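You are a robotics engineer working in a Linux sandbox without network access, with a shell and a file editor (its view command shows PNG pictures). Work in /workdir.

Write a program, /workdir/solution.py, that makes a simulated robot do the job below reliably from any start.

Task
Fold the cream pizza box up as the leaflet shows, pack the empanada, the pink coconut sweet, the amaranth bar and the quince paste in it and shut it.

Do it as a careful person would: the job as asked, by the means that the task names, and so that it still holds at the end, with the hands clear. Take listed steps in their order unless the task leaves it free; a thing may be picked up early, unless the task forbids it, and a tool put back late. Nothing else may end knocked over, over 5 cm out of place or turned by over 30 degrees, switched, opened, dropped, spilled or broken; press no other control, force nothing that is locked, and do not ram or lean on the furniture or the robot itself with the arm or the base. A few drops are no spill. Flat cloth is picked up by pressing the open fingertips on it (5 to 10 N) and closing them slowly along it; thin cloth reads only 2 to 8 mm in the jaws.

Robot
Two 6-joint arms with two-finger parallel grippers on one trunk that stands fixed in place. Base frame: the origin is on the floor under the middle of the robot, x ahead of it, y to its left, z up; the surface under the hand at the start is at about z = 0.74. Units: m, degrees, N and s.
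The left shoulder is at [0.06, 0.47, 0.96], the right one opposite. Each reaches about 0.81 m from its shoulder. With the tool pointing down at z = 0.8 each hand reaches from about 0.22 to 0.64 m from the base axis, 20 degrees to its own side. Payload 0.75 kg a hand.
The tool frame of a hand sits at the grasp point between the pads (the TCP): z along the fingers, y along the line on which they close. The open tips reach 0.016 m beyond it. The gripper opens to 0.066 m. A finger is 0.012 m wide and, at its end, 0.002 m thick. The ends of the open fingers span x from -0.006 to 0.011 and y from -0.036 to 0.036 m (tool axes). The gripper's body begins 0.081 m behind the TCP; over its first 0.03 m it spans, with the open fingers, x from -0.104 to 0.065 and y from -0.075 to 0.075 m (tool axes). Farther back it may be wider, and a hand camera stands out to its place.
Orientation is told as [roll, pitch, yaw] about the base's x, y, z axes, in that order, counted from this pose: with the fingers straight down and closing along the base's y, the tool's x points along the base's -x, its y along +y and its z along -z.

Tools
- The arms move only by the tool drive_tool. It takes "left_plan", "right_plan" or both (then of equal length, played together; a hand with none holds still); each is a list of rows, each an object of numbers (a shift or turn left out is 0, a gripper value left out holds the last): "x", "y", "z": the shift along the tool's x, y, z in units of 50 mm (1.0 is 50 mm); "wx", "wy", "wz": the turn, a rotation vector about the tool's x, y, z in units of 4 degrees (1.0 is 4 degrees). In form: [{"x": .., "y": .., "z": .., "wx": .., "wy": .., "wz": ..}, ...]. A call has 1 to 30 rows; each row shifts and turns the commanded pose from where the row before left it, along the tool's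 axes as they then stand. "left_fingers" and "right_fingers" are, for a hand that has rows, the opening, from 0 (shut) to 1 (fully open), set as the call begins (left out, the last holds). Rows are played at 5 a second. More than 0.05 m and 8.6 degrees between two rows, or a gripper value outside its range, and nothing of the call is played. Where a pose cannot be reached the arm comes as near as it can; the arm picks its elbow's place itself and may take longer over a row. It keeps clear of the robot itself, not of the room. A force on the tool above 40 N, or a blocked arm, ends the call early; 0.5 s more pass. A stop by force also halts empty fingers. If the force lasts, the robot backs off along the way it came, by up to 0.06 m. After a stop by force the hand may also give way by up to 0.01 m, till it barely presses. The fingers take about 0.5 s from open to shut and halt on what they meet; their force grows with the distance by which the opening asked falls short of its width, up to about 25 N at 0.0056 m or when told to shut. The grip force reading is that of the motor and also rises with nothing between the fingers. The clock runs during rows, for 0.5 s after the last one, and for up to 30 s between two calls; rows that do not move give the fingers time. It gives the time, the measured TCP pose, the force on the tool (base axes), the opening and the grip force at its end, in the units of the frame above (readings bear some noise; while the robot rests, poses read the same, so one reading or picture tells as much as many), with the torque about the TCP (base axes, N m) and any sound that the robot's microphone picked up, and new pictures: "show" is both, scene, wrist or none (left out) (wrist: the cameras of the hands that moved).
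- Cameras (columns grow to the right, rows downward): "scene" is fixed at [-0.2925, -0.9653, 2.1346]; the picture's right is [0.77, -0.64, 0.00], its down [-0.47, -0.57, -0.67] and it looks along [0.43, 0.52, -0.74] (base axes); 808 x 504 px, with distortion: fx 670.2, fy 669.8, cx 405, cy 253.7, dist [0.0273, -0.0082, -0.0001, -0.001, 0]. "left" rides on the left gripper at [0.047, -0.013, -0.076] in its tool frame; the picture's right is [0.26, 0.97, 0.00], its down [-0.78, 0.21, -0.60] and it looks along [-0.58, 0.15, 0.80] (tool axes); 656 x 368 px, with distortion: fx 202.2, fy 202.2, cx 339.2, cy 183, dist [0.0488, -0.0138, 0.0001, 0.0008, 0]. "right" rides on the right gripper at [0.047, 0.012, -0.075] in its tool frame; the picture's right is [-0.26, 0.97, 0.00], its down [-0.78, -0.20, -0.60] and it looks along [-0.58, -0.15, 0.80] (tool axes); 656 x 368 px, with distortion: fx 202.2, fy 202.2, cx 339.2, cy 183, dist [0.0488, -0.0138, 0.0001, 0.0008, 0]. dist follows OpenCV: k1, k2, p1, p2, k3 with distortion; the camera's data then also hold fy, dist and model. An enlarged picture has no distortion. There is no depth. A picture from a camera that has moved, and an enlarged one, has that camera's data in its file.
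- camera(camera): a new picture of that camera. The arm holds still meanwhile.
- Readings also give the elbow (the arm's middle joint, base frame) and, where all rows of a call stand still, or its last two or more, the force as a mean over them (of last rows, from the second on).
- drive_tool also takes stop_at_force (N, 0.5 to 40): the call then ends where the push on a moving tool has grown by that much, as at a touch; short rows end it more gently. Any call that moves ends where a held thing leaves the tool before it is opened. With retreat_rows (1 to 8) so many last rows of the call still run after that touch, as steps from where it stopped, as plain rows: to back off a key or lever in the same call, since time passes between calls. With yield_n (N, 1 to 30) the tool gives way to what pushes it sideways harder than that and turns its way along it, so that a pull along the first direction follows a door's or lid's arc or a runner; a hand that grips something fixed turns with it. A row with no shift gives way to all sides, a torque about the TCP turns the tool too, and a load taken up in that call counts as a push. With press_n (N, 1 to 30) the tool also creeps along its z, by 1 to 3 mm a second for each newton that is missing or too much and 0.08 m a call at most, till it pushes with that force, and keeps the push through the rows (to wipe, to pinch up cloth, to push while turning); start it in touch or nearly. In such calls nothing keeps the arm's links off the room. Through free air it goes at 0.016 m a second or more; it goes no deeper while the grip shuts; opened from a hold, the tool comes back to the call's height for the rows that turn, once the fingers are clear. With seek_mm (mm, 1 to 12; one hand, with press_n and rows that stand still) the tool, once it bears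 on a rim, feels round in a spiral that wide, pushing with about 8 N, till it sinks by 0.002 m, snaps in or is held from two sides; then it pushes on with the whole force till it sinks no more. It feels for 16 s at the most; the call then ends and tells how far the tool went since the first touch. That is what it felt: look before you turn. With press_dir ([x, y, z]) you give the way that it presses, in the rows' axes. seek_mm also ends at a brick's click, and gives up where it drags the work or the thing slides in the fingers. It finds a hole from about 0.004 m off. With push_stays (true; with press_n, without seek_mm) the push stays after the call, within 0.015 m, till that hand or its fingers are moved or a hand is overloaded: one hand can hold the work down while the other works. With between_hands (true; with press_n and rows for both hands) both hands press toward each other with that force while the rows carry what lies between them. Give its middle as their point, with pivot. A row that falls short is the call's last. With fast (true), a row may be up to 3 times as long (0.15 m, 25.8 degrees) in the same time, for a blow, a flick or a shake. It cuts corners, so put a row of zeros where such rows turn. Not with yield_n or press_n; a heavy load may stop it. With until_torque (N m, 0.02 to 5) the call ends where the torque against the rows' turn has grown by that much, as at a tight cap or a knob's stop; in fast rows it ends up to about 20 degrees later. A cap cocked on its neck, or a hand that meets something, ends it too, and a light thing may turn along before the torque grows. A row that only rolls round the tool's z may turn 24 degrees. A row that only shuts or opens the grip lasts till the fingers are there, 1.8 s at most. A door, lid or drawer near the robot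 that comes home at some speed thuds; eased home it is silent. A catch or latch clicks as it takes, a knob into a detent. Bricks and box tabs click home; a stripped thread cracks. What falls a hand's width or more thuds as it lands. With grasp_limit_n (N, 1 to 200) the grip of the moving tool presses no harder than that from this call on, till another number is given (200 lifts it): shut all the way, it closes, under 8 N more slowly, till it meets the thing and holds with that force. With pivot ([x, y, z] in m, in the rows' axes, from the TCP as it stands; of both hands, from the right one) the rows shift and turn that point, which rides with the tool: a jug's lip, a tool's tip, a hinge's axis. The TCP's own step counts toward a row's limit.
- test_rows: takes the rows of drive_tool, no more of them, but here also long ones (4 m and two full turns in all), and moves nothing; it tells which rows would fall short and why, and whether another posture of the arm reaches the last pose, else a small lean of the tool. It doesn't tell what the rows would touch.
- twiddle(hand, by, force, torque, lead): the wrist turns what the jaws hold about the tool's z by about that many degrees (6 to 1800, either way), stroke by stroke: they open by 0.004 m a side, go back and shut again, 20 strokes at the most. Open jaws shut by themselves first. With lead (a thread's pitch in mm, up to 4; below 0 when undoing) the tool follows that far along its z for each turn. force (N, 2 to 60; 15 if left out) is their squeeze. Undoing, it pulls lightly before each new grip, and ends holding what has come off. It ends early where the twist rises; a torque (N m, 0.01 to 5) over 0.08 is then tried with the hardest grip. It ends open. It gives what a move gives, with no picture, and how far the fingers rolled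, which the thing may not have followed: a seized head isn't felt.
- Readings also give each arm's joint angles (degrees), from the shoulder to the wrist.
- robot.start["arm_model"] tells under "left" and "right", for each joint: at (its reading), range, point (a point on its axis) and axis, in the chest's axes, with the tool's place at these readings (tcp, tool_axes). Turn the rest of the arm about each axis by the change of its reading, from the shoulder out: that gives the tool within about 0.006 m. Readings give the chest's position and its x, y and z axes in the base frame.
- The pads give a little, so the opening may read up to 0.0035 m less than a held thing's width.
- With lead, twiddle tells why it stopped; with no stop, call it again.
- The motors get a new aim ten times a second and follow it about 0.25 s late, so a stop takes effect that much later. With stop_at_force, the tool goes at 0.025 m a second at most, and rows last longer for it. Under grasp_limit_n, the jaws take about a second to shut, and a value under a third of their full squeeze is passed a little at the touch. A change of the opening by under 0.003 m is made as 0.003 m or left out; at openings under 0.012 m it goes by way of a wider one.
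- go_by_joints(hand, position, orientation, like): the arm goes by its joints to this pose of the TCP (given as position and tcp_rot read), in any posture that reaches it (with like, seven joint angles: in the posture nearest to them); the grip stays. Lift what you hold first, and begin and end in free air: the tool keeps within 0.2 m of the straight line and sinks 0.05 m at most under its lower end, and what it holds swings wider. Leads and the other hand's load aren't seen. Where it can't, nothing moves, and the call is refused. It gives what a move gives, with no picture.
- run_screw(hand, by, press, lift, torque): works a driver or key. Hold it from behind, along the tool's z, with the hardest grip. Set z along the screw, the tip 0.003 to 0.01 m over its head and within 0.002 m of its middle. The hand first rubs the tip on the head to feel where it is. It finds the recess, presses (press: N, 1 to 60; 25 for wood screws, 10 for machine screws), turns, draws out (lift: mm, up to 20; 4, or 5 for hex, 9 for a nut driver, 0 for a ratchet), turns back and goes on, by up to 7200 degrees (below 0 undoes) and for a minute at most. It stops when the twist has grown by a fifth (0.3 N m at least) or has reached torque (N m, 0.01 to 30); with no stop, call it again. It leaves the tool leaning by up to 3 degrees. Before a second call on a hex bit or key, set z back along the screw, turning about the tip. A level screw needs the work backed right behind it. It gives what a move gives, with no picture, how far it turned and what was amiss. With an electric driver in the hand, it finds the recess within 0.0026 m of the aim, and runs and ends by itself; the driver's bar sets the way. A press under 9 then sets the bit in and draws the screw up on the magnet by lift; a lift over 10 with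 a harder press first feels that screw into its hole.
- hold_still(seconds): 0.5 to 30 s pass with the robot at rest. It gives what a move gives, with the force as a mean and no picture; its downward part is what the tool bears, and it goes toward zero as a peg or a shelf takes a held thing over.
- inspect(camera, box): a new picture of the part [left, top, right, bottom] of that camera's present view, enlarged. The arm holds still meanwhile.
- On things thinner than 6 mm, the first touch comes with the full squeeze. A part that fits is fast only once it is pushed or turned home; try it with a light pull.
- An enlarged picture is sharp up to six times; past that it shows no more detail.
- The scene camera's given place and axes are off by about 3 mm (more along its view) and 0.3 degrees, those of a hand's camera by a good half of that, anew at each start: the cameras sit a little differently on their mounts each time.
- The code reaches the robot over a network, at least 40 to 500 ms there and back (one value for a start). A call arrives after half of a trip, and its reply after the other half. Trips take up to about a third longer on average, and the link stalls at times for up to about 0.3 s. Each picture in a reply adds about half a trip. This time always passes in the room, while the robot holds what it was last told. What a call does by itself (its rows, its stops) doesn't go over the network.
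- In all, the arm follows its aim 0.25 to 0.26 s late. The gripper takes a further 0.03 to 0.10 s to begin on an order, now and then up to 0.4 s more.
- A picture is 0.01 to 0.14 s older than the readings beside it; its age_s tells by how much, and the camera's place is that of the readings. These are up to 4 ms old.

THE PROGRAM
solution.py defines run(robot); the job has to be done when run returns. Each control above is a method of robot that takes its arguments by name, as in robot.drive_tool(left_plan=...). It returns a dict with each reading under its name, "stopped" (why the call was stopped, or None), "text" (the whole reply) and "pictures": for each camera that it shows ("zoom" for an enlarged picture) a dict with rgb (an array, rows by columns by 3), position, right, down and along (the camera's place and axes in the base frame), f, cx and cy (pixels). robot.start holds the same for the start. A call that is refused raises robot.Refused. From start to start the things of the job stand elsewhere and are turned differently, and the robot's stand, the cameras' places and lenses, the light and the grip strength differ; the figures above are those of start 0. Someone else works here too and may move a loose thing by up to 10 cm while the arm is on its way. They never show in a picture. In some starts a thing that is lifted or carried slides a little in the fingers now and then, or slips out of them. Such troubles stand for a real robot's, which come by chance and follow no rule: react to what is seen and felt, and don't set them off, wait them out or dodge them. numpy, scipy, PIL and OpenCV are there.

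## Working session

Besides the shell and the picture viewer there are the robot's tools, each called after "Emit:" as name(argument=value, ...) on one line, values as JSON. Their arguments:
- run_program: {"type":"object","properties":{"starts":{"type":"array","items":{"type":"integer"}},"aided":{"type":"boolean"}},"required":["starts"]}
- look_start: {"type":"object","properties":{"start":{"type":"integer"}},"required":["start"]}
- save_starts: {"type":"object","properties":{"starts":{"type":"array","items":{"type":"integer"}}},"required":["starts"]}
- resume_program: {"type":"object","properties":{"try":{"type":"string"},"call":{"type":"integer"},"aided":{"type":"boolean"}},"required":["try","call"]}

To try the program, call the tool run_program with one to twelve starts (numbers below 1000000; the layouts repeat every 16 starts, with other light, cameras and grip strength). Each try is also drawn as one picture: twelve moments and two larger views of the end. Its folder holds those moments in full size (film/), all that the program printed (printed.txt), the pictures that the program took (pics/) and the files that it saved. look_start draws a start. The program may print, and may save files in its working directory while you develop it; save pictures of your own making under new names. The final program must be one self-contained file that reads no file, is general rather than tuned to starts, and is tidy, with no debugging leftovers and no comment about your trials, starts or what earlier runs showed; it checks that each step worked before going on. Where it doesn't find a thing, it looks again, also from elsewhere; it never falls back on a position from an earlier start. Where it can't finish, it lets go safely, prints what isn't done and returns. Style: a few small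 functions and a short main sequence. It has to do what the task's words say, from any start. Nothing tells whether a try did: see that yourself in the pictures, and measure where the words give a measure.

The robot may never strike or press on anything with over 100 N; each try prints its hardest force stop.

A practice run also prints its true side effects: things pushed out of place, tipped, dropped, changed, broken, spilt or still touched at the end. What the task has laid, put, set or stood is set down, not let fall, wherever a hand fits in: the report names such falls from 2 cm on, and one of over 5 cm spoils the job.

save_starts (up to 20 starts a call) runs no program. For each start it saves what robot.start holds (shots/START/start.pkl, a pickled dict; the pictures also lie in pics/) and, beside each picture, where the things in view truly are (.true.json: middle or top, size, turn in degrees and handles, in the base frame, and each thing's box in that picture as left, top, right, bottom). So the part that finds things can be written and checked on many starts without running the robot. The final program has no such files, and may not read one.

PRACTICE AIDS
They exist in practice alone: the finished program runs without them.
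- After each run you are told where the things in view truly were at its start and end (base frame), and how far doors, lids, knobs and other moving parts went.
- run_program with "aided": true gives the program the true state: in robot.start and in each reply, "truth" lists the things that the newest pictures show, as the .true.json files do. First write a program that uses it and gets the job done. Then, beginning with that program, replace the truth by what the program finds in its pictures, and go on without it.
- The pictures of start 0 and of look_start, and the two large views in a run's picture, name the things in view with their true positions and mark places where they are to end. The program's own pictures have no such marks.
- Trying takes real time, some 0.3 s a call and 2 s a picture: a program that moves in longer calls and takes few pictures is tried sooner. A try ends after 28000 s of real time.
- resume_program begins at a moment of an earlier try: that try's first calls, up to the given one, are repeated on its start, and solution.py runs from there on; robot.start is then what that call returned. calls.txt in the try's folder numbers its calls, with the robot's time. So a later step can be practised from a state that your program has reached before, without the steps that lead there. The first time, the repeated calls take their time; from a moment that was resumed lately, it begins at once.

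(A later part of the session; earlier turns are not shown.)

```bash
cd /workdir && wc -l src/*.py && cat b.sh
```

```text
  101 src/1_base.py
  180 src/2_arm.py
   46 src/3_view.py
  257 src/4_box.py
  119 src/5_look.py
  384 src/6_fold.py
  134 src/7_food.py
  156 src/8_main.py
  141 src/dev.py
   22 src/x_drag.py
 1540 total
#!/bin/bash
# ./b.sh [dev [extra.py]] -> solution.py
cd /workdir/src; F="$(ls [1-8]_*.py)"; [ -n "$1" ] && F="$F dev.py $2"; cat $F > ../solution.py; python3 -m py_compile ../solution.py; date +%T
```

```bash
cd /workdir && cat src/1_base.py src/2_arm.py src/3_view.py
```

```text
"""Fold the pizza box as its leaflet shows, pack the four sweets in it and shut it.

Lengths are in mm and angles in degrees. A place on the box is (u, v, z): u across it, v from the
front wall toward the lid, z up from the table. The hand cameras first calibrate the arms on the flat
blank and then follow the box and its creases with a model of its panels.
"""
import re
from collections import namedtuple
from contextlib import suppress
from copy import deepcopy

import cv2
import numpy as np
from scipy.optimize import least_squares
from scipy.spatial.transform import Rotation

X, Y, Z = np.eye(3)
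DOWN = np.diag([-1.0, 1.0, -1.0])
TIP = np.array([3.0, 0.0, 16.0])
TABLE = 740.0


class Mishap(Exception):
    """A step did not work out."""


def require(condition, otherwise):
    if not condition:
        raise Mishap(otherwise)


# ---------------------------------------------------------------- poses

def pose(p=(0, 0, 0), R=np.eye(3)):
    T = np.eye(4)
    T[:3, :3], T[:3, 3] = R, p
    return T


def turn(axis, angle=1.0):
    return cv2.Rodrigues(np.radians(np.asarray(axis, float) * angle))[0]


def about(point, axis, angle):
    R = turn(axis, angle)
    return pose(point - R @ point, R)


def rotation(R):
    return np.degrees(Rotation.from_matrix(R).as_rotvec())


def twist(x):
    return pose(x[:3], turn(x[3:6]))


def untwist(T):
    return np.r_[T[:3, 3], rotation(T[:3, :3])]


def inv(T):
    return pose(-T[:3, :3].T @ T[:3, 3], T[:3, :3].T)


def apply(T, points):
    return np.asarray(points) @ T[:3, :3].T + T[:3, 3]


def blend(A, B, share):
    return A @ twist(share * untwist(inv(A) @ B))


def gap(A, B):
    """Distance and angle between two poses."""
    return np.linalg.norm(untwist(inv(A) @ B).reshape(2, 3), axis=1)


def up(T, height):
    return pose([0, 0, height]) @ T


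def on_table(x, y, yaw=0.0):
    return pose([x, y, TABLE], turn(Z, yaw))


def heading(T):
    return np.degrees(np.arctan2(T[1, 0], T[0, 0]))


def cs(angle):
    return np.array([np.cos(np.radians(angle)), np.sin(np.radians(angle))])


def bearing(d):
    return np.degrees(np.arctan2(d[1], d[0]))


def unit(v):
    return v / np.maximum(np.linalg.norm(v, axis=-1, keepdims=True), 1e-9)


# ---------------------------------------------------------------- arms

class Arm:
    """One arm, with its calibration. Poses are where the tool truly is, not where it is read."""

    FRICTION = np.array([0.14, 0.47, 0.47, 0.14, 0.24, 0.15])
    FRICTION_PER_NM = np.array([0, 0.085, 0, 0, 0, 0])
    SAG = np.array([0, -0.1, -0.1, 0, 0, 0])
    SAG_PER_NM = np.array([0, -0.17, -0.05, -0.3, -0.1, 0])
    GIVE_PER_NM = np.array([0.6, 0.23, 0.25, 1.5, 1.0, 1.5])

    def __init__(self, robot, hand):
        self.robot, self.hand, self.other = robot, hand, None
        self.side = 1 if hand == 'left' else -1
        model, chest = robot.start['arm_model'][hand], np.array(robot.start['chest position'])
        self.used = [i for i, (low, high) in enumerate(model['range']) if high > low]
        self.q0, self.axes = np.array(model['at'])[self.used], unit(np.array(model['axis'])[self.used])
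        self.low, self.high = np.array(model['range'])[self.used].T
        self.pivots = 1000 * (np.array(model['point'])[self.used] + chest)
        self.tool = pose(1000 * (model['tcp'] + chest), Rotation.from_matrix(np.array(model['tool_axes']).T).as_matrix())
        self.offsets, self.base, self.mount, self.calibrated = np.zeros(6), np.eye(4), np.eye(4), False
        self.gains = white_balance(robot.start['pictures'][hand]['rgb'])
        self.read(robot.start)
        self.aim, self.sent, self.way, self.heard = self.q, None, np.zeros(6), ''

    def chain(self, q):
        """The tool's pose, and each joint's place and axis."""
        T, pivots, axes = np.eye(4), [], []
        for pivot, axis, angle in zip(self.pivots, self.axes, q - self.q0):
            pivots.append(apply(T, pivot))
            axes.append(T[:3, :3] @ axis)
            T = T @ about(pivot, axis, angle)
        return T @ self.tool, np.array(pivots), np.array(axes)

    def fk(self, q):
        return self.chain(q)[0]

    def jacobian(self, q):
        T, pivots, axes = self.chain(q)
        return T, np.vstack([np.cross(axes, T[:3, 3] - pivots).T / 1000, axes.T])

    def ik(self, goal, q):
        for _ in range(40):
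            T, J = self.jacobian(q)
            error = np.r_[(goal[:3, 3] - T[:3, 3]) / 1000, np.radians(rotation(goal[:3, :3] @ T[:3, :3].T))]
            if np.abs(error).max() < 1e-6:
                break
            step = np.degrees(np.linalg.solve(J.T @ J + 1e-6 * np.eye(6), J.T @ error))
            q = np.clip(q + step * min(1, 17 / np.abs(step).max()), self.low, self.high)
        return q

    def true(self, q):
        return self.base @ self.fk(q + self.offsets)

    def joints(self, T, near=None):
        """Joint readings for a pose, by default in the usual elbow-up posture."""
        if near is None:
            toward = bearing(T[:2, 3] - self.pivots[1, :2])
            spin = (self.side * (heading(-T) - toward) + 180) % 360 - 180
            near = np.array([-self.side * toward, 30, 70, 0, 80, spin])
        q = self.ik(inv(self.base) @ T, near + self.offsets) - self.offsets
        require(gap(self.true(q), T)[0] < 1, f'the {self.hand} hand cannot reach there')
        return q

    @property
    def T(self):
        return self.true(self.q)

    @property
    def goal(self):
        return self.true(self.aim)

    def tip(self, finger):
        """Where the tip of the finger on the tool's +y (1) or -y (-1) side is."""
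        return apply(self.T, TIP + [0, finger * self.width / 2, 0])

    def read(self, reply):
        get = lambda name: np.array(reply[f'{self.hand}_{name}'])
        T = pose(1000 * get('position'), Rotation.from_euler('xyz', get('tcp_rot'), degrees=True).as_matrix() @ DOWN)
        self.q = self.ik(T, get('joint angles')[self.used])
        self.width = 1000 * float(get('grip_width'))

    def call(self, control, **arguments):
        """Use one of the robot's controls; tell why it was stopped, if it was."""
        try:
            reply = getattr(self.robot, control)(**arguments)
        except self.robot.Refused as refusal:
            self.sent = None
            raise Mishap(f'a move of the {self.hand} hand was refused') from refusal
        self.read(reply)
        self.other.read(reply)
        self.heard += ' '.join(re.findall('heard.*', reply['text']))
        return reply['stopped'] or ''

    def send(self, T):
        """Set the commanded pose outright."""
        like = np.zeros(7)
        like[self.used] = self.ik(T, self.q)
        angles = Rotation.from_matrix(T[:3, :3] @ DOWN).as_euler('xyz', degrees=True)
        self.sent = None
        for _ in range(4):
            if not self.call('go_by_joints', hand=self.hand, position=(T[:3, 3] / 1000).tolist(),
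                             orientation=angles.tolist(), like=like.tolist()):
                self.sent = T
                return
        raise Mishap(f'the {self.hand} hand is blocked')

    def torques(self, q):
        """What the arm's own weight asks of each joint, in N m."""
        T, pivots, axes = self.chain(q)
        centres = np.vstack([(pivots[1:5] + pivots[2:]) / 2, apply(T, [-15, 0, -110])])
        weights = np.outer([0.8, 0.4, 0.4, 0.2, 0.7], -9.81 * Z)
        return np.array([np.cross(centres - pivots[j], weights)[max(j - 1, 0):].sum(0) @ axes[j] for j in range(6)]) / 1000

    def lead(self, q, push):
        """The command that brings the soft joints to q, pushing with a force there."""
        self.way = np.clip(self.way + (q - self.aim) / 0.06, -1, 1)
        self.aim, torques = q, self.torques(q)
        ahead = self.way * (self.FRICTION + self.FRICTION_PER_NM * np.abs(torques))
        if push is not None:
            J = self.jacobian(q)[1]
            upward = np.linalg.lstsq(J.T, ahead / self.GIVE_PER_NM, rcond=None)[0][2]
            ahead = ahead + self.GIVE_PER_NM * (J[:3].T @ (push - 0.6 * upward * Z))
        return self.fk(q + ahead + self.SAG + self.SAG_PER_NM * torques)

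    def move(self, path, step=25, rate=6, grip=None, limit=None, push=None, rest=0):
        """Pass through the poses in rows of at most step mm and rate degrees, then rest for some rows."""
        if self.sent is None:
            self.aim, self.way = self.q, np.zeros(6)
            self.send(self.fk(self.q))
        last, aim, joints = self.goal, self.aim, []
        for goal in path if isinstance(path, list) else [path]:
            count = max(1, int(np.ceil((gap(last, goal) / [step, rate]).max() - 1e-6)))
            for i in range(count):
                aim = self.joints(blend(last, goal, (i + 1) / count), aim)
                joints.append(aim)
            last = goal
        commands = [self.sent]
        for q in joints:
            T = self.lead(q, push)
            commands.append(blend(commands[-1], T, 1 / max(1, *gap(commands[-1], T) / [48, 8.3])))
        options = {} if grip is None else {f'{self.hand}_fingers': float(np.clip(grip / 66, 0, 1))}
        if limit is not None:
            options['grasp_limit_n'] = limit
        self.play(commands[1:] + commands[-1:] * rest, options)

    def play(self, commands, options):
        while commands:
            batch = commands[:30]
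            steps = [untwist(inv(A) @ B) / [50, 50, 50, 4, 4, 4] for A, B in zip([self.sent] + batch, batch)]
            rows = [dict(zip(('x', 'y', 'z', 'wx', 'wy', 'wz'), step.tolist())) for step in steps]
            stopped = self.call('drive_tool', **{f'{self.hand}_plan': rows}, **options)
            self.sent = batch[-1]
            if 'left the tool' in stopped:
                row = re.search(r'row (\d+)', stopped)
                batch = batch[:max(int(row[1]), 1)] if row else batch
                self.send(batch[-1])
            elif stopped:
                self.sent = None
                raise Mishap(f'the {self.hand} hand met something')
            commands = commands[len(batch):]

    def travel(self, T, height=120, **options):
        """Rise till the tool is that high over the table, cross over and come down to T."""
        start, end = (up(P, max(TABLE + height - P[2, 3], 0)) for P in (self.goal, T))
        first = self.joints(start, self.aim)
        last = self.joints(end)
        if start[2, 3] > self.goal[2, 3] + 1 and options:
            self.move(start)
        count = int(np.ceil(max(np.abs(last - first).max() / 10, 1)))
        self.move([self.true(q) for q in np.linspace(first, last, count + 1)] + [T], step=30, rate=7, **options)

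    def wait(self, seconds):
        self.call('hold_still', seconds=seconds)

    def view(self):
        picture = self.robot.camera(camera=self.hand)['pictures'][self.hand]
        return View(picture, self.gains, self.T @ inv(self.fk(self.q)), self.mount)


# ---------------------------------------------------------------- pictures

WOOD = np.array([1.0, 0.77, 0.585])


def white_balance(rgb):
    """Gains that give the wooden table its standard colour."""
    r, g, b = rgb.astype(float).transpose(2, 0, 1)
    wood = (r > 90) & (r < 245) & (g > 0.62 * r) & (b < 0.7 * r)
    return WOOD / np.median(rgb[wood] / r[wood, None], axis=0) if wood.sum() > 500 else np.ones(3)


class View:
    """A picture, with its camera's corrected pose and a measure of how much each pixel looks like card."""

    def __init__(self, picture, gains, correction=np.eye(4), mount=np.eye(4)):
        axes = Rotation.from_matrix(np.array([picture[k] for k in ('right', 'down', 'along')]).T).as_matrix()
        self.read = pose(1000 * np.array(picture['position']), axes)
        self.T = correction @ self.read @ mount
        self.focal = np.array([picture['f'], picture.get('fy', picture['f'])])
        self.centre = np.array([picture['cx'], picture['cy']])
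        self.distortion = picture.get('dist', np.zeros(5))
        self.rgb = cv2.GaussianBlur((picture['rgb'] * gains).astype(np.float32), (0, 0), 0.6)
        red, blue = self.rgb[..., 0], self.rgb[..., 2]
        self.card = blue - 0.5 * red
        self.light = cv2.GaussianBlur(red, (0, 0), 4) + 20
        robot = (red < np.where(blue > 0.72 * red, 0.42, 0.3) * np.percentile(red, 95)).astype(np.uint8)
        robot = cv2.morphologyEx(robot, cv2.MORPH_OPEN, np.ones((5, 5)))
        self.clear = 1 - cv2.dilate(robot, np.ones((7, 7))).astype(np.float32)

    def project(self, points):
        local = apply(inv(self.T), points)
        x, y = np.moveaxis(local[..., :2] / np.maximum(local[..., 2:], 1), -1, 0)
        k1, k2, p1, p2 = self.distortion[:4]
        r = np.minimum(x * x + y * y, 4.5)
        scale = 1 + k1 * r + k2 * r * r
        x, y = x * scale + 2 * p1 * x * y + p2 * (r + 2 * x * x), y * scale + 2 * p2 * x * y + p1 * (r + 2 * y * y)
        return np.stack([x, y], -1) * self.focal + self.centre

    @staticmethod
    def sample(image, pixels):
        flat = np.clip(pixels, -9, 9999).reshape(-1, pixels.shape[-2], 2).astype(np.float32)
        values = cv2.remap(image, flat, None, cv2.INTER_LINEAR) if len(flat) else np.zeros(0)
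        return values.reshape(pixels.shape[:-1] + image.shape[2:])
```

```bash
cd /workdir && cat src/4_box.py src/5_look.py
```

```text
# ---------------------------------------------------------------- the box

def mirrored(half):
    return half + [(-u, v) for u, v in reversed(half)]


def list_panels():
    """Each panel of the flat blank: its parent, a point on its crease, its outward bearing and its outline."""
    panels = {
        'floor': (None, (0, 0), 0, mirrored([(81.5, -86.5), (81.5, 86.7)])),
        'front wall': ('floor', (0, -86.5), -90, mirrored([(82.6, -135.6), (82.6, -86.5)])),
        'wall top': ('front wall', (0, -135.6), -90, mirrored([(78.7, -142.4), (78.7, -135.6)])),
        'inner wall': ('wall top', (0, -142.4), -90, mirrored(
            [(28, -190.8), (28, -193.8), (61, -193.8), (61, -190.8), (75.5, -190.8), (78.7, -142.4)])),
        'back wall': ('floor', (0, 86.7), 90, mirrored([(81.5, 86.7), (81.5, 135.6)])),
        'lid': ('back wall', (0, 135.6), 90, mirrored([(77.3, 135.6), (77.3, 299)])),
        'flap': ('lid', (0, 299), 90, mirrored([(72.3, 299), (60.9, 339.2)])),
    }
    for name, s in (('left', -1), ('right', 1)):
        out, side = 90 - 90 * s, f'{name} side'
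        placed = lambda outline: [(s * u, v) for u, v in outline[::s]]
        panels[side] = ('floor', (s * 81.5, 0), out, placed([(81.5, -83.2), (130.7, -83.2), (130.7, 83.2), (81.5, 83.2)]))
        panels[f'{name} front ear'] = (side, (s * 106, -83.2), -90, placed(
            [(84.5, -83.2), (84.5, -144.2), (118.6, -144.2), (128.7, -123.5), (128.7, -83.2)]))
        panels[f'{name} back ear'] = (side, (s * 106, 83.2), 90, placed(
            [(84.5, 83.2), (128.7, 83.2), (128.7, 119), (118.6, 138.6), (84.5, 138.6)]))
        panels[f'{name} wing'] = ('lid', (s * 77.3, 217), out, placed(
            [(77.3, 140.2), (88, 143.8), (98, 152.2), (109, 168), (118, 186), (118, 275), (77.3, 291.5)]))
    return panels


PANELS = list_panels()
NAMES = list(PANELS)
PARENTS = [NAMES.index(parent) if parent else -1 for parent, *_ in PANELS.values()]
CREASES = [(np.r_[point, 1.5], np.cross(np.r_[cs(out), 0], Z)) for _, point, out, _ in PANELS.values()]


def draw_blank():
    blank = np.full((1400, 1400), -1, np.int16)
    for i, (*_, outline) in enumerate(PANELS.values()):
        cv2.fillPoly(blank, [np.round(2 * np.array(outline) + 700).astype(np.int32)], i)
    return blank


BLANK = draw_blank()


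def panel_at(points):
    """Which panel holds these points of the flat blank; -1 for none."""
    cells = np.clip(np.round(2 * points[..., :2] + 700), 0, 1399).astype(int)
    return BLANK[cells[..., 1], cells[..., 0]]


def list_edges():
    """Short pieces of the outlines: panel, middle, half the piece, outward normal, and the crease it lies on or 0."""
    edges = []
    for i, (*_, outline) in enumerate(PANELS.values()):
        corners = np.c_[outline, np.full(len(outline), 1.5)]
        for a, b in zip(corners, np.roll(corners, -1, axis=0)):
            count, out = round(np.linalg.norm(b - a) / 11), np.cross(unit(b - a), Z)
            for k in range(count):
                middle = a + (b - a) * (k + 0.5) / count
                j = panel_at(middle + 1.2 * out)
                crease = max(i, j) if j >= 0 and PARENTS[max(i, j)] == min(i, j) else 0
                edges.append((i, middle, (b - a) / count / 2, out, crease))
    return [np.array(column) for column in zip(*edges)]


EDGES = list_edges()


OFFSETS = np.arange(-40, 40.1, 0.5)
Fit = namedtuple('Fit', 'score found spread support')


class Box:
    """What is believed about the box: its pose, each crease's angle, the doubt about that angle,
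    its slack, by which it may change between two looks, and which panels are being worked on."""

    def __init__(self, T):
        self.T, self.angles, self.working = T, np.zeros(len(NAMES)), []
        self.doubts, self.slacks = np.full(len(NAMES), 0.3), np.zeros(len(NAMES))

    def __getitem__(self, name):
        return self.angles[NAMES.index(name)]

    def copy(self):
        return deepcopy(self)

    def adopt(self, other):
        self.T, self.angles, self.doubts = on_table(*other.T[:2, 3], heading(other.T)), other.angles, other.doubts

    def expect(self, name, angle=None, doubt=10, slack=2):
        i = NAMES.index(name)
        self.angles[i], self.doubts[i], self.slacks[i] = self.angles[i] if angle is None else angle, doubt, slack

    def frames(self):
        """For each panel, the pose that takes its points from the flat blank to where they are."""
        frames = [self.T]
        for parent, crease, angle in zip(PARENTS[1:], CREASES[1:], self.angles[1:]):
            frames.append(frames[parent] @ about(*crease, angle))
        return np.array(frames)

    def depths(self, eye, rays):
        """How far each ray from the eye goes till it meets each panel."""
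        depths = []
        for i, frame in enumerate(self.frames()):
            start, along = apply(inv(frame), eye), rays @ frame[:3, :3]
            depth = (1.5 - start[2]) / np.where(np.abs(along[:, 2]) < 1e-6, 1e-6, along[:, 2])
            depths.append(np.where((depth > 0) & (panel_at(start + depth[:, None] * along) == i), depth, np.inf))
        return np.array(depths).T

    def outline(self, eye):
        """The pieces of edge seen from the eye: panel, middle, half the piece, outward direction, and
        whether card gives way to something else there (1), the reverse (-1), or only the shade changes (0)."""
        panel, middle, half, out, crease = EDGES
        frames = self.frames()[panel]
        half, out = (np.einsum('nij,nj->ni', frames[:, :3, :3], v) for v in (half, out))
        middle = np.einsum('nij,nj->ni', frames[:, :3, :3], middle) + frames[:, :3, 3]
        ray = unit(middle - eye)
        slant = -(ray * frames[:, :3, 2]).sum(1)
        facing = np.sign(slant)[:, None] * frames[:, :3, 2]
        cut = (crease == 0) & ((ray * out).sum(1) < -0.25)
        across = unit(np.cross(half, ray))
        across *= np.sign((across * (out - cut[:, None] * facing)).sum(1))[:, None]
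        inset = np.where((crease > 0) & (slant > 0), 1.5 * np.tan(np.radians(self.angles[crease].clip(0, 110)) / 2), 0)
        near = middle + 1.5 * facing - inset[:, None] * out
        others = np.arange(len(NAMES)) != panel[:, None]
        front = np.where(others, self.depths(eye, unit(near - eye)), np.inf).min(1)
        seen = front > np.linalg.norm(near - eye, axis=1) - 1
        backed = np.isfinite(np.where(others, self.depths(eye, unit(middle + 3.5 * across - eye)), np.inf).min(1))
        faces = seen & (cut | (np.abs(slant) > 0.15)) & ((crease == 0) | (self.angles[crease] > 35))
        rims = seen & cut & backed & (self.angles[panel] > 10)
        kind = np.where(cut | ~backed, 1, 0)
        return [np.concatenate([a[faces], b[rims]]) for a, b in zip(
            (panel, near, half, across, kind), (panel, middle - 1.5 * facing, half, across, -kind))]

    def motions(self, panel, points):
        """How points on the panels move per mm or degree of the pose and of each crease."""
        frames, motions = self.frames(), np.zeros((len(panel), 6 + len(NAMES), 3))
        motions[:, :3] = self.T[:3, :3].T
        motions[:, 3:6] = np.radians(np.cross(self.T[:3, :3].T, (points - self.T[:3, 3])[:, None]))
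        while panel.any():
            for i in set(panel) - {0}:
                pivot, axis = apply(frames[i], CREASES[i][0]), frames[i][:3, :3] @ CREASES[i][1]
                motions[panel == i, 6 + i] = np.radians(np.cross(axis, points[panel == i] - pivot))
            panel = np.take(PARENTS, panel).clip(0)
        return motions

    def evidence(self, view):
        """For each piece of edge in view: the log odds of its lying at each offset across itself, how the
        offset changes with the pose and the angles, its panel and its kind."""
        pieces = self.outline(view.T[:3, 3])
        pixel = view.project(pieces[1])
        along = view.project(pieces[1] + pieces[2]) - pixel
        keep = (np.abs(pixel / view.rgb.shape[1::-1] - 0.5) < 0.53).all(1) & (np.linalg.norm(along, axis=1) > 1.2)
        keep &= apply(inv(view.T), pieces[1])[:, 2] > 25
        panel, middle, _, across, kind, pixel, along = (a[keep] for a in (*pieces, pixel, along))
        normal = unit(along[:, ::-1] * [1, -1])
        normal *= np.sign(((view.project(middle + across) - pixel) * normal).sum(1))[:, None]
        spots = (pixel[:, None, None] + np.linspace(-0.8, 0.8, 5)[:, None, None] * along[:, None, None]
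                 + OFFSETS[:, None] * normal[:, None, None])
        reach = 1.1 * normal[:, None, None]
        step = (view.sample(view.card, spots - reach) - view.sample(view.card, spots + reach)).mean(1)
        step /= view.sample(view.light, spots).mean(1) + 1
        step = np.where(kind[:, None] == 0, 0.6 * np.abs(step), kind[:, None] * step)
        odds = np.log(0.4 + (np.maximum(step, 0) / 0.045) ** 2) * np.where(kind == 0, 0.4, 1)[:, None]
        odds *= view.sample(view.clear, spots).min(1) > 0.99
        moved = view.project(middle[:, None] + 0.1 * self.motions(panel, middle)) - pixel[:, None]
        return odds, (moved * normal[:, None]).sum(2) / 0.1, panel, kind

    def track(self, views, play, blurs=(1, 0.4, 0.1)):
        """Fit the pose, which may be off by play (three shifts, three turns), and the angles to pictures."""
        doubts, change = np.r_[play, self.doubts], np.zeros(6 + len(NAMES))
        for blur in blurs:
            odds, slopes, panel, kind = (np.concatenate(a) for a in zip(*[self.evidence(view) for view in views]))
            if len(odds) < 8:
                return Fit(-99, 0, np.diag(np.square(play)), np.zeros(len(NAMES)))
            step = scan(odds, slopes, -change, doubts, blur)
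            step, weights, information = polish(odds, slopes, -change, doubts, blur, step)
            self.T, self.angles, change = self.T @ twist(step), self.angles + step[6:], change + step
        spread, at = np.linalg.inv(information), odds[np.arange(len(odds)), cell(slopes @ step)]
        self.doubts = np.sqrt(np.diag(spread))[6:]
        counted = (at != 0) & (kind != 0)
        hits, pieces = (np.bincount(panel[counted], w[counted], len(NAMES)) for w in (weights > 0.25, np.ones(len(at))))
        score = rate(odds, slopes, step[None], np.ones(len(odds)))[0] - surprise(change, doubts)
        return Fit(score, hits.sum() / (pieces.sum() + 4), spread[:6, :6], hits / (pieces + 2))

    def searched(self, view, reach, turns):
        """A copy, moved to where its silhouette best fits the card seen on the table."""
        def grid(half):
            steps = np.arange(-half, half + 1, 4.0)
            return np.stack([*np.meshgrid(steps, steps), np.zeros((len(steps),) * 2)], -1)

        eye, size = view.T[:3, 3], 400
        ground = grid(size) + self.T[:3, 3]
        shape = np.isfinite(self.depths(eye, unit(ground.reshape(-1, 3) - eye))).any(1).reshape(ground.shape[:2])
        around = cv2.dilate(shape.astype(np.uint8), np.ones((13, 13))) - shape
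        template = (shape / shape.sum() - around / around.sum()).astype(np.float32)
        like_card = np.clip((view.card / view.light - 0.17) / 0.08, -1, 1) * view.clear
        ground = grid(size + reach) + self.T[:3, 3]
        table = view.sample(like_card, view.project(ground)) * (apply(inv(view.T), ground)[..., 2] > 25)
        fits = []
        for yaw in range(-turns, turns + 1, 3):
            turned = cv2.warpAffine(template, cv2.getRotationMatrix2D((size / 4, size / 4), -yaw, 1), template.shape)
            _, best, _, cell = cv2.minMaxLoc(cv2.matchTemplate(table, turned, cv2.TM_CCORR))
            fits.append((best, yaw, *(self.T[:2, 3] + 4 * np.array(cell) - reach)))
        _, yaw, x, y = max(fits)
        moved = self.copy()
        moved.T = on_table(x, y, heading(self.T) + yaw)
        return moved


def cell(offsets):
    return np.clip(np.round((offsets - OFFSETS[0]) * 2), 0, len(OFFSETS) - 1).astype(int)


def surprise(change, doubts):
    return 3 * np.log1p((change / doubts) ** 2 / 5).sum(-1)


def rate(odds, slopes, trials, widths):
    """How well trial changes of state lay the edges where the picture has them, each edge blurred by a width."""
    rows, levels = np.arange(len(odds)), 0.9 * 1.5 ** np.arange(7)
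    blurred = np.array([cv2.GaussianBlur(np.exp(odds), (0, 1), 2 * level) for level in levels])
    table = np.log(blurred[np.abs(np.log(widths[:, None] / levels)).argmin(1), rows]).clip(None, 2.2)
    table[:, [0, -1]] = 0
    return 0.5 * table[rows, cell(trials @ slopes.T)].sum(1)


def scan(odds, slopes, prior, doubts, blur):
    """Try out places on the table, then each crease's angle in turn, allowing for what is not settled yet."""
    change, loose = np.zeros(len(doubts)), doubts * blur
    creases = [[i] for i in range(6, len(doubts)) if np.abs(slopes[:, i] * doubts[i]).max() > 1]
    for group in [[0, 1, 5]] + creases:
        grid = np.stack(np.meshgrid(*[np.linspace(-3, 3, 91 if len(group) == 1 else 21)] * len(group)), -1)
        trials = np.tile(change, (grid.size // len(group), 1))
        trials[:, group] += grid.reshape(-1, len(group)) * doubts[group] * max(blur, 0.4)
        loose[group] *= 0.12
        widths = np.sqrt(((slopes * loose) ** 2).sum(1) + 0.8)
        change = trials[(rate(odds, slopes, trials, widths) - surprise(trials - prior, doubts)).argmax()]
    return change


def polish(odds, slopes, prior, doubts, blur, change):
    """Settle all of the state together on the nearest edges. Also gives each edge's weight and the information."""
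    tilt = np.linalg.norm((slopes * doubts * blur)[:, 2:5], axis=1)
    for share in (1, 0.7, 0.5, 0.3, 0.2, 0.1, 0, 0):
        width, miss = (1 + share * (1.5 + tilt))[:, None], OFFSETS - (slopes @ change)[:, None]
        belief = (np.exp(odds) - 1.2).clip(0, 400) * np.exp(-0.5 * (miss / width) ** 2) / (5 * width)
        belief /= belief.sum(1, keepdims=True) + 1.5
        information = slopes.T @ (slopes * belief.sum(1)[:, None]) / 2 + np.diag(doubts ** -2.0)
        pull = slopes.T @ (belief * miss).sum(1) / 2 + (prior - change) / doubts ** 2
        change = change + np.linalg.solve(information, pull)
    return change, belief.sum(1), information


# ---------------------------------------------------------------- looking

# Postures for calibration, as arguments of post(): spread so that every joint's error shows.
STANCES = {
    'left': [(390, 20, 140, 135, 35, 90), (370, 180, 140, 45, 40, 60), (400, 190, 110, 45, 40, 30),
             (300, 320, 80, 90, 40, 30), (370, 120, 110, -135, 35, 30), (370, 230, 80, 135, 15, -30),
             (410, 250, 80, 0, 35, -60), (420, 290, 140, 90, 40, -90), (300, 140, 80, -90, 40, -90)],
    'right': [(360, 90, 140, -90, 40, -90), (360, -40, 80, -45, 40, 0), (390, -200, 110, -90, 40, 30),
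              (340, -20, 80, 135, 15, 30), (420, 10, 110, -135, 35, 60), (430, 70, 80, -90, 40, 60),
              (360, 0, 140, -45, 40, 60), (300, -60, 80, 0, 25, 90), (430, -60, 80, 180, 35, 90)]}


def post(T, u, v, z, toward, lean, look=None):
    """Tool pose with the middle between the tips at (u, v, z) of T, the wrist leaning toward one bearing
    and the camera looking toward another, by default the same."""
    R = turn(Z, toward) @ turn(Y, lean) @ turn(Z, 0 if look is None else look - toward) @ DOWN
    return T @ pose(np.array([u, v, z + 6 * np.sin(np.radians(lean))]) - R @ TIP, R)


def park(arm):
    """Move a hand out of the other's way, with its camera on the working place."""
    arm.travel(post(on_table(320, 20 + 270 * arm.side), 0, 0, 240, 100 * arm.side, 30, -70 * arm.side), grip=66)


def sight(arm, box, anywhere):
    """The joints, the camera in the tool's frame, and the flat blank in the camera's with its spread."""
    view = arm.view()
    seen = box.searched(view, *((240, 180) if anywhere else (60, 12)))
    seen.track([view], [8, 8, 8, 3, 3, 3])
    fit = seen.track([view], [3, 3, 3, 1, 1, 1])
    if fit.found < 0.6 or np.trace(fit.spread[:3, :3]) > 8:
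        return None
    if anywhere:
        box.adopt(seen)
    return arm.q, inv(arm.fk(arm.q)) @ view.read, inv(view.T) @ seen.T, fit.spread


def calibrate(arm, box, play, least=7):
    """Find the arm's joint offsets, its base and its camera's seat from pictures of the flat blank,
    whose place is known to within play."""
    arm.offsets, arm.base, arm.mount, arm.calibrated, sights = np.zeros(6), np.eye(4), np.eye(4), False, []
    for stance in STANCES[arm.hand]:
        arm.travel(post(on_table(0, 0), *stance), 100, grip=66)
        sights += filter(None, [sight(arm, box, not sights and play > 5)])
    require(len(sights) >= least, f'the {arm.hand} camera does not make out the blank')
    shoulder, start = pose(arm.pivots[1]), box.T
    doubts = np.r_[[3] * 6, 5, 5, 5, 0.35, 0.35, 0.35, 1.5, 1.5, 1.5, 0.2, 0.2, 0.2, play, play, play / 4]
    floor = np.diag([0.25, 0.25, 0.25, 0.07, 0.07, 0.07]) ** 2

    def misfit(x):
        arm.offsets, arm.base, arm.mount = x[:6], shoulder @ twist(x[6:12]) @ inv(shoulder), twist(x[12:18])
        box.T = start @ pose([x[18], x[19], 0], turn(Z, x[20]))
        errors = [np.linalg.solve(np.linalg.cholesky(spread + floor),
                                  untwist(inv(arm.true(q) @ camera @ arm.mount @ blank) @ box.T))
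                  for q, camera, blank, spread in sights]
        return np.concatenate(errors + [x / doubts])

    errors = misfit(least_squares(misfit, np.zeros(len(doubts)), x_scale=doubts, loss='soft_l1').x)
    errors = np.sqrt((errors[:-len(doubts)].reshape(-1, 6) ** 2).mean(1))
    require(np.sort(errors)[-2] < 3, f'the pictures of the {arm.hand} camera do not agree')
    arm.calibrated = True


def look(arm, box):
    """Bring the belief about the box up to date with both hand cameras; tell whether it was found."""
    def fitted(start, shift, blurs=(1, 0.4, 0.1), cost=0):
        seen = start.copy()
        fit = seen.track(views, [shift, shift, 0.8, 0.2, 0.2, shift / 3], blurs)
        return fit.score - cost, fit, seen

    views, prior = [each.view() for each in (arm, arm.other) if each.calibrated], box.copy()
    prior.doubts = np.minimum(np.hypot(box.doubts, box.slacks), np.maximum(box.doubts, 5.5))
    best = lambda results: max(results, key=lambda result: result[0])
    score, fit, seen = best([fitted(prior, 2.5), fitted(prior, 8, cost=2)])
    if fit.found < 0.5:
        moved = [prior.searched(view, 120, 36) for view in views]
        score, fit, seen = best([(score, fit, seen)] + [fitted(start, 8, cost=12) for start in moved])
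    for i in [i for i in map(NAMES.index, box.working) if box.doubts[i] >= 6 and fit.support[i] < 0.35]:
        results, start = [(score, fit, seen)], seen.copy()
        start.doubts = prior.doubts.copy()
        for start.angles[i] in np.arange(0, min(box.angles[i] + 80, 170), 18):
            start.doubts[i] = 7
            results.append(fitted(start, 2, (1, 0.2), cost=4))
        score, fit, seen = best(results)
    LAST[:] = [fit]
    if fit.found > 0.35:
        box.adopt(seen)
    return fit.found > 0.35


LAST = []
def find(arm, box):
    """Look for the box from high up, from several places."""
    for name in box.working:
        box.expect(name, doubt=12)
    for x, y, toward, lean, looking in ((350, 120, 120, 15, -20), (330, 200, 90, 25, -60), (300, 50, 160, 20, 30)):
        arm.travel(post(on_table(x, 20 + y * arm.side), 0, 0, 240, toward * arm.side, lean, looking * arm.side), 240, grip=66)
        if look(arm, box):
            return
    raise Mishap('the box cannot be found')


def approach(arm, box, goal, height=110, **options):
    """Go to goal() from above, having seen from there that the box is still in its place."""
    for _ in range(3):
        T = goal()
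        arm.travel(up(T, max(TABLE + height - T[2, 3], 0)), height, **options)
        require(look(arm, box), 'the box is not where it was')
        if gap(T, goal())[0] < 15:
            return arm.move(goal())
    raise Mishap('the box does not keep its place')


def inspect(arm, box, height=110):
    """Rise and see what has come of the work."""
    arm.move(up(arm.goal, max(TABLE + height - arm.goal[2, 3], 0)))
    require(look(arm, box), 'the box is not where it was')
```

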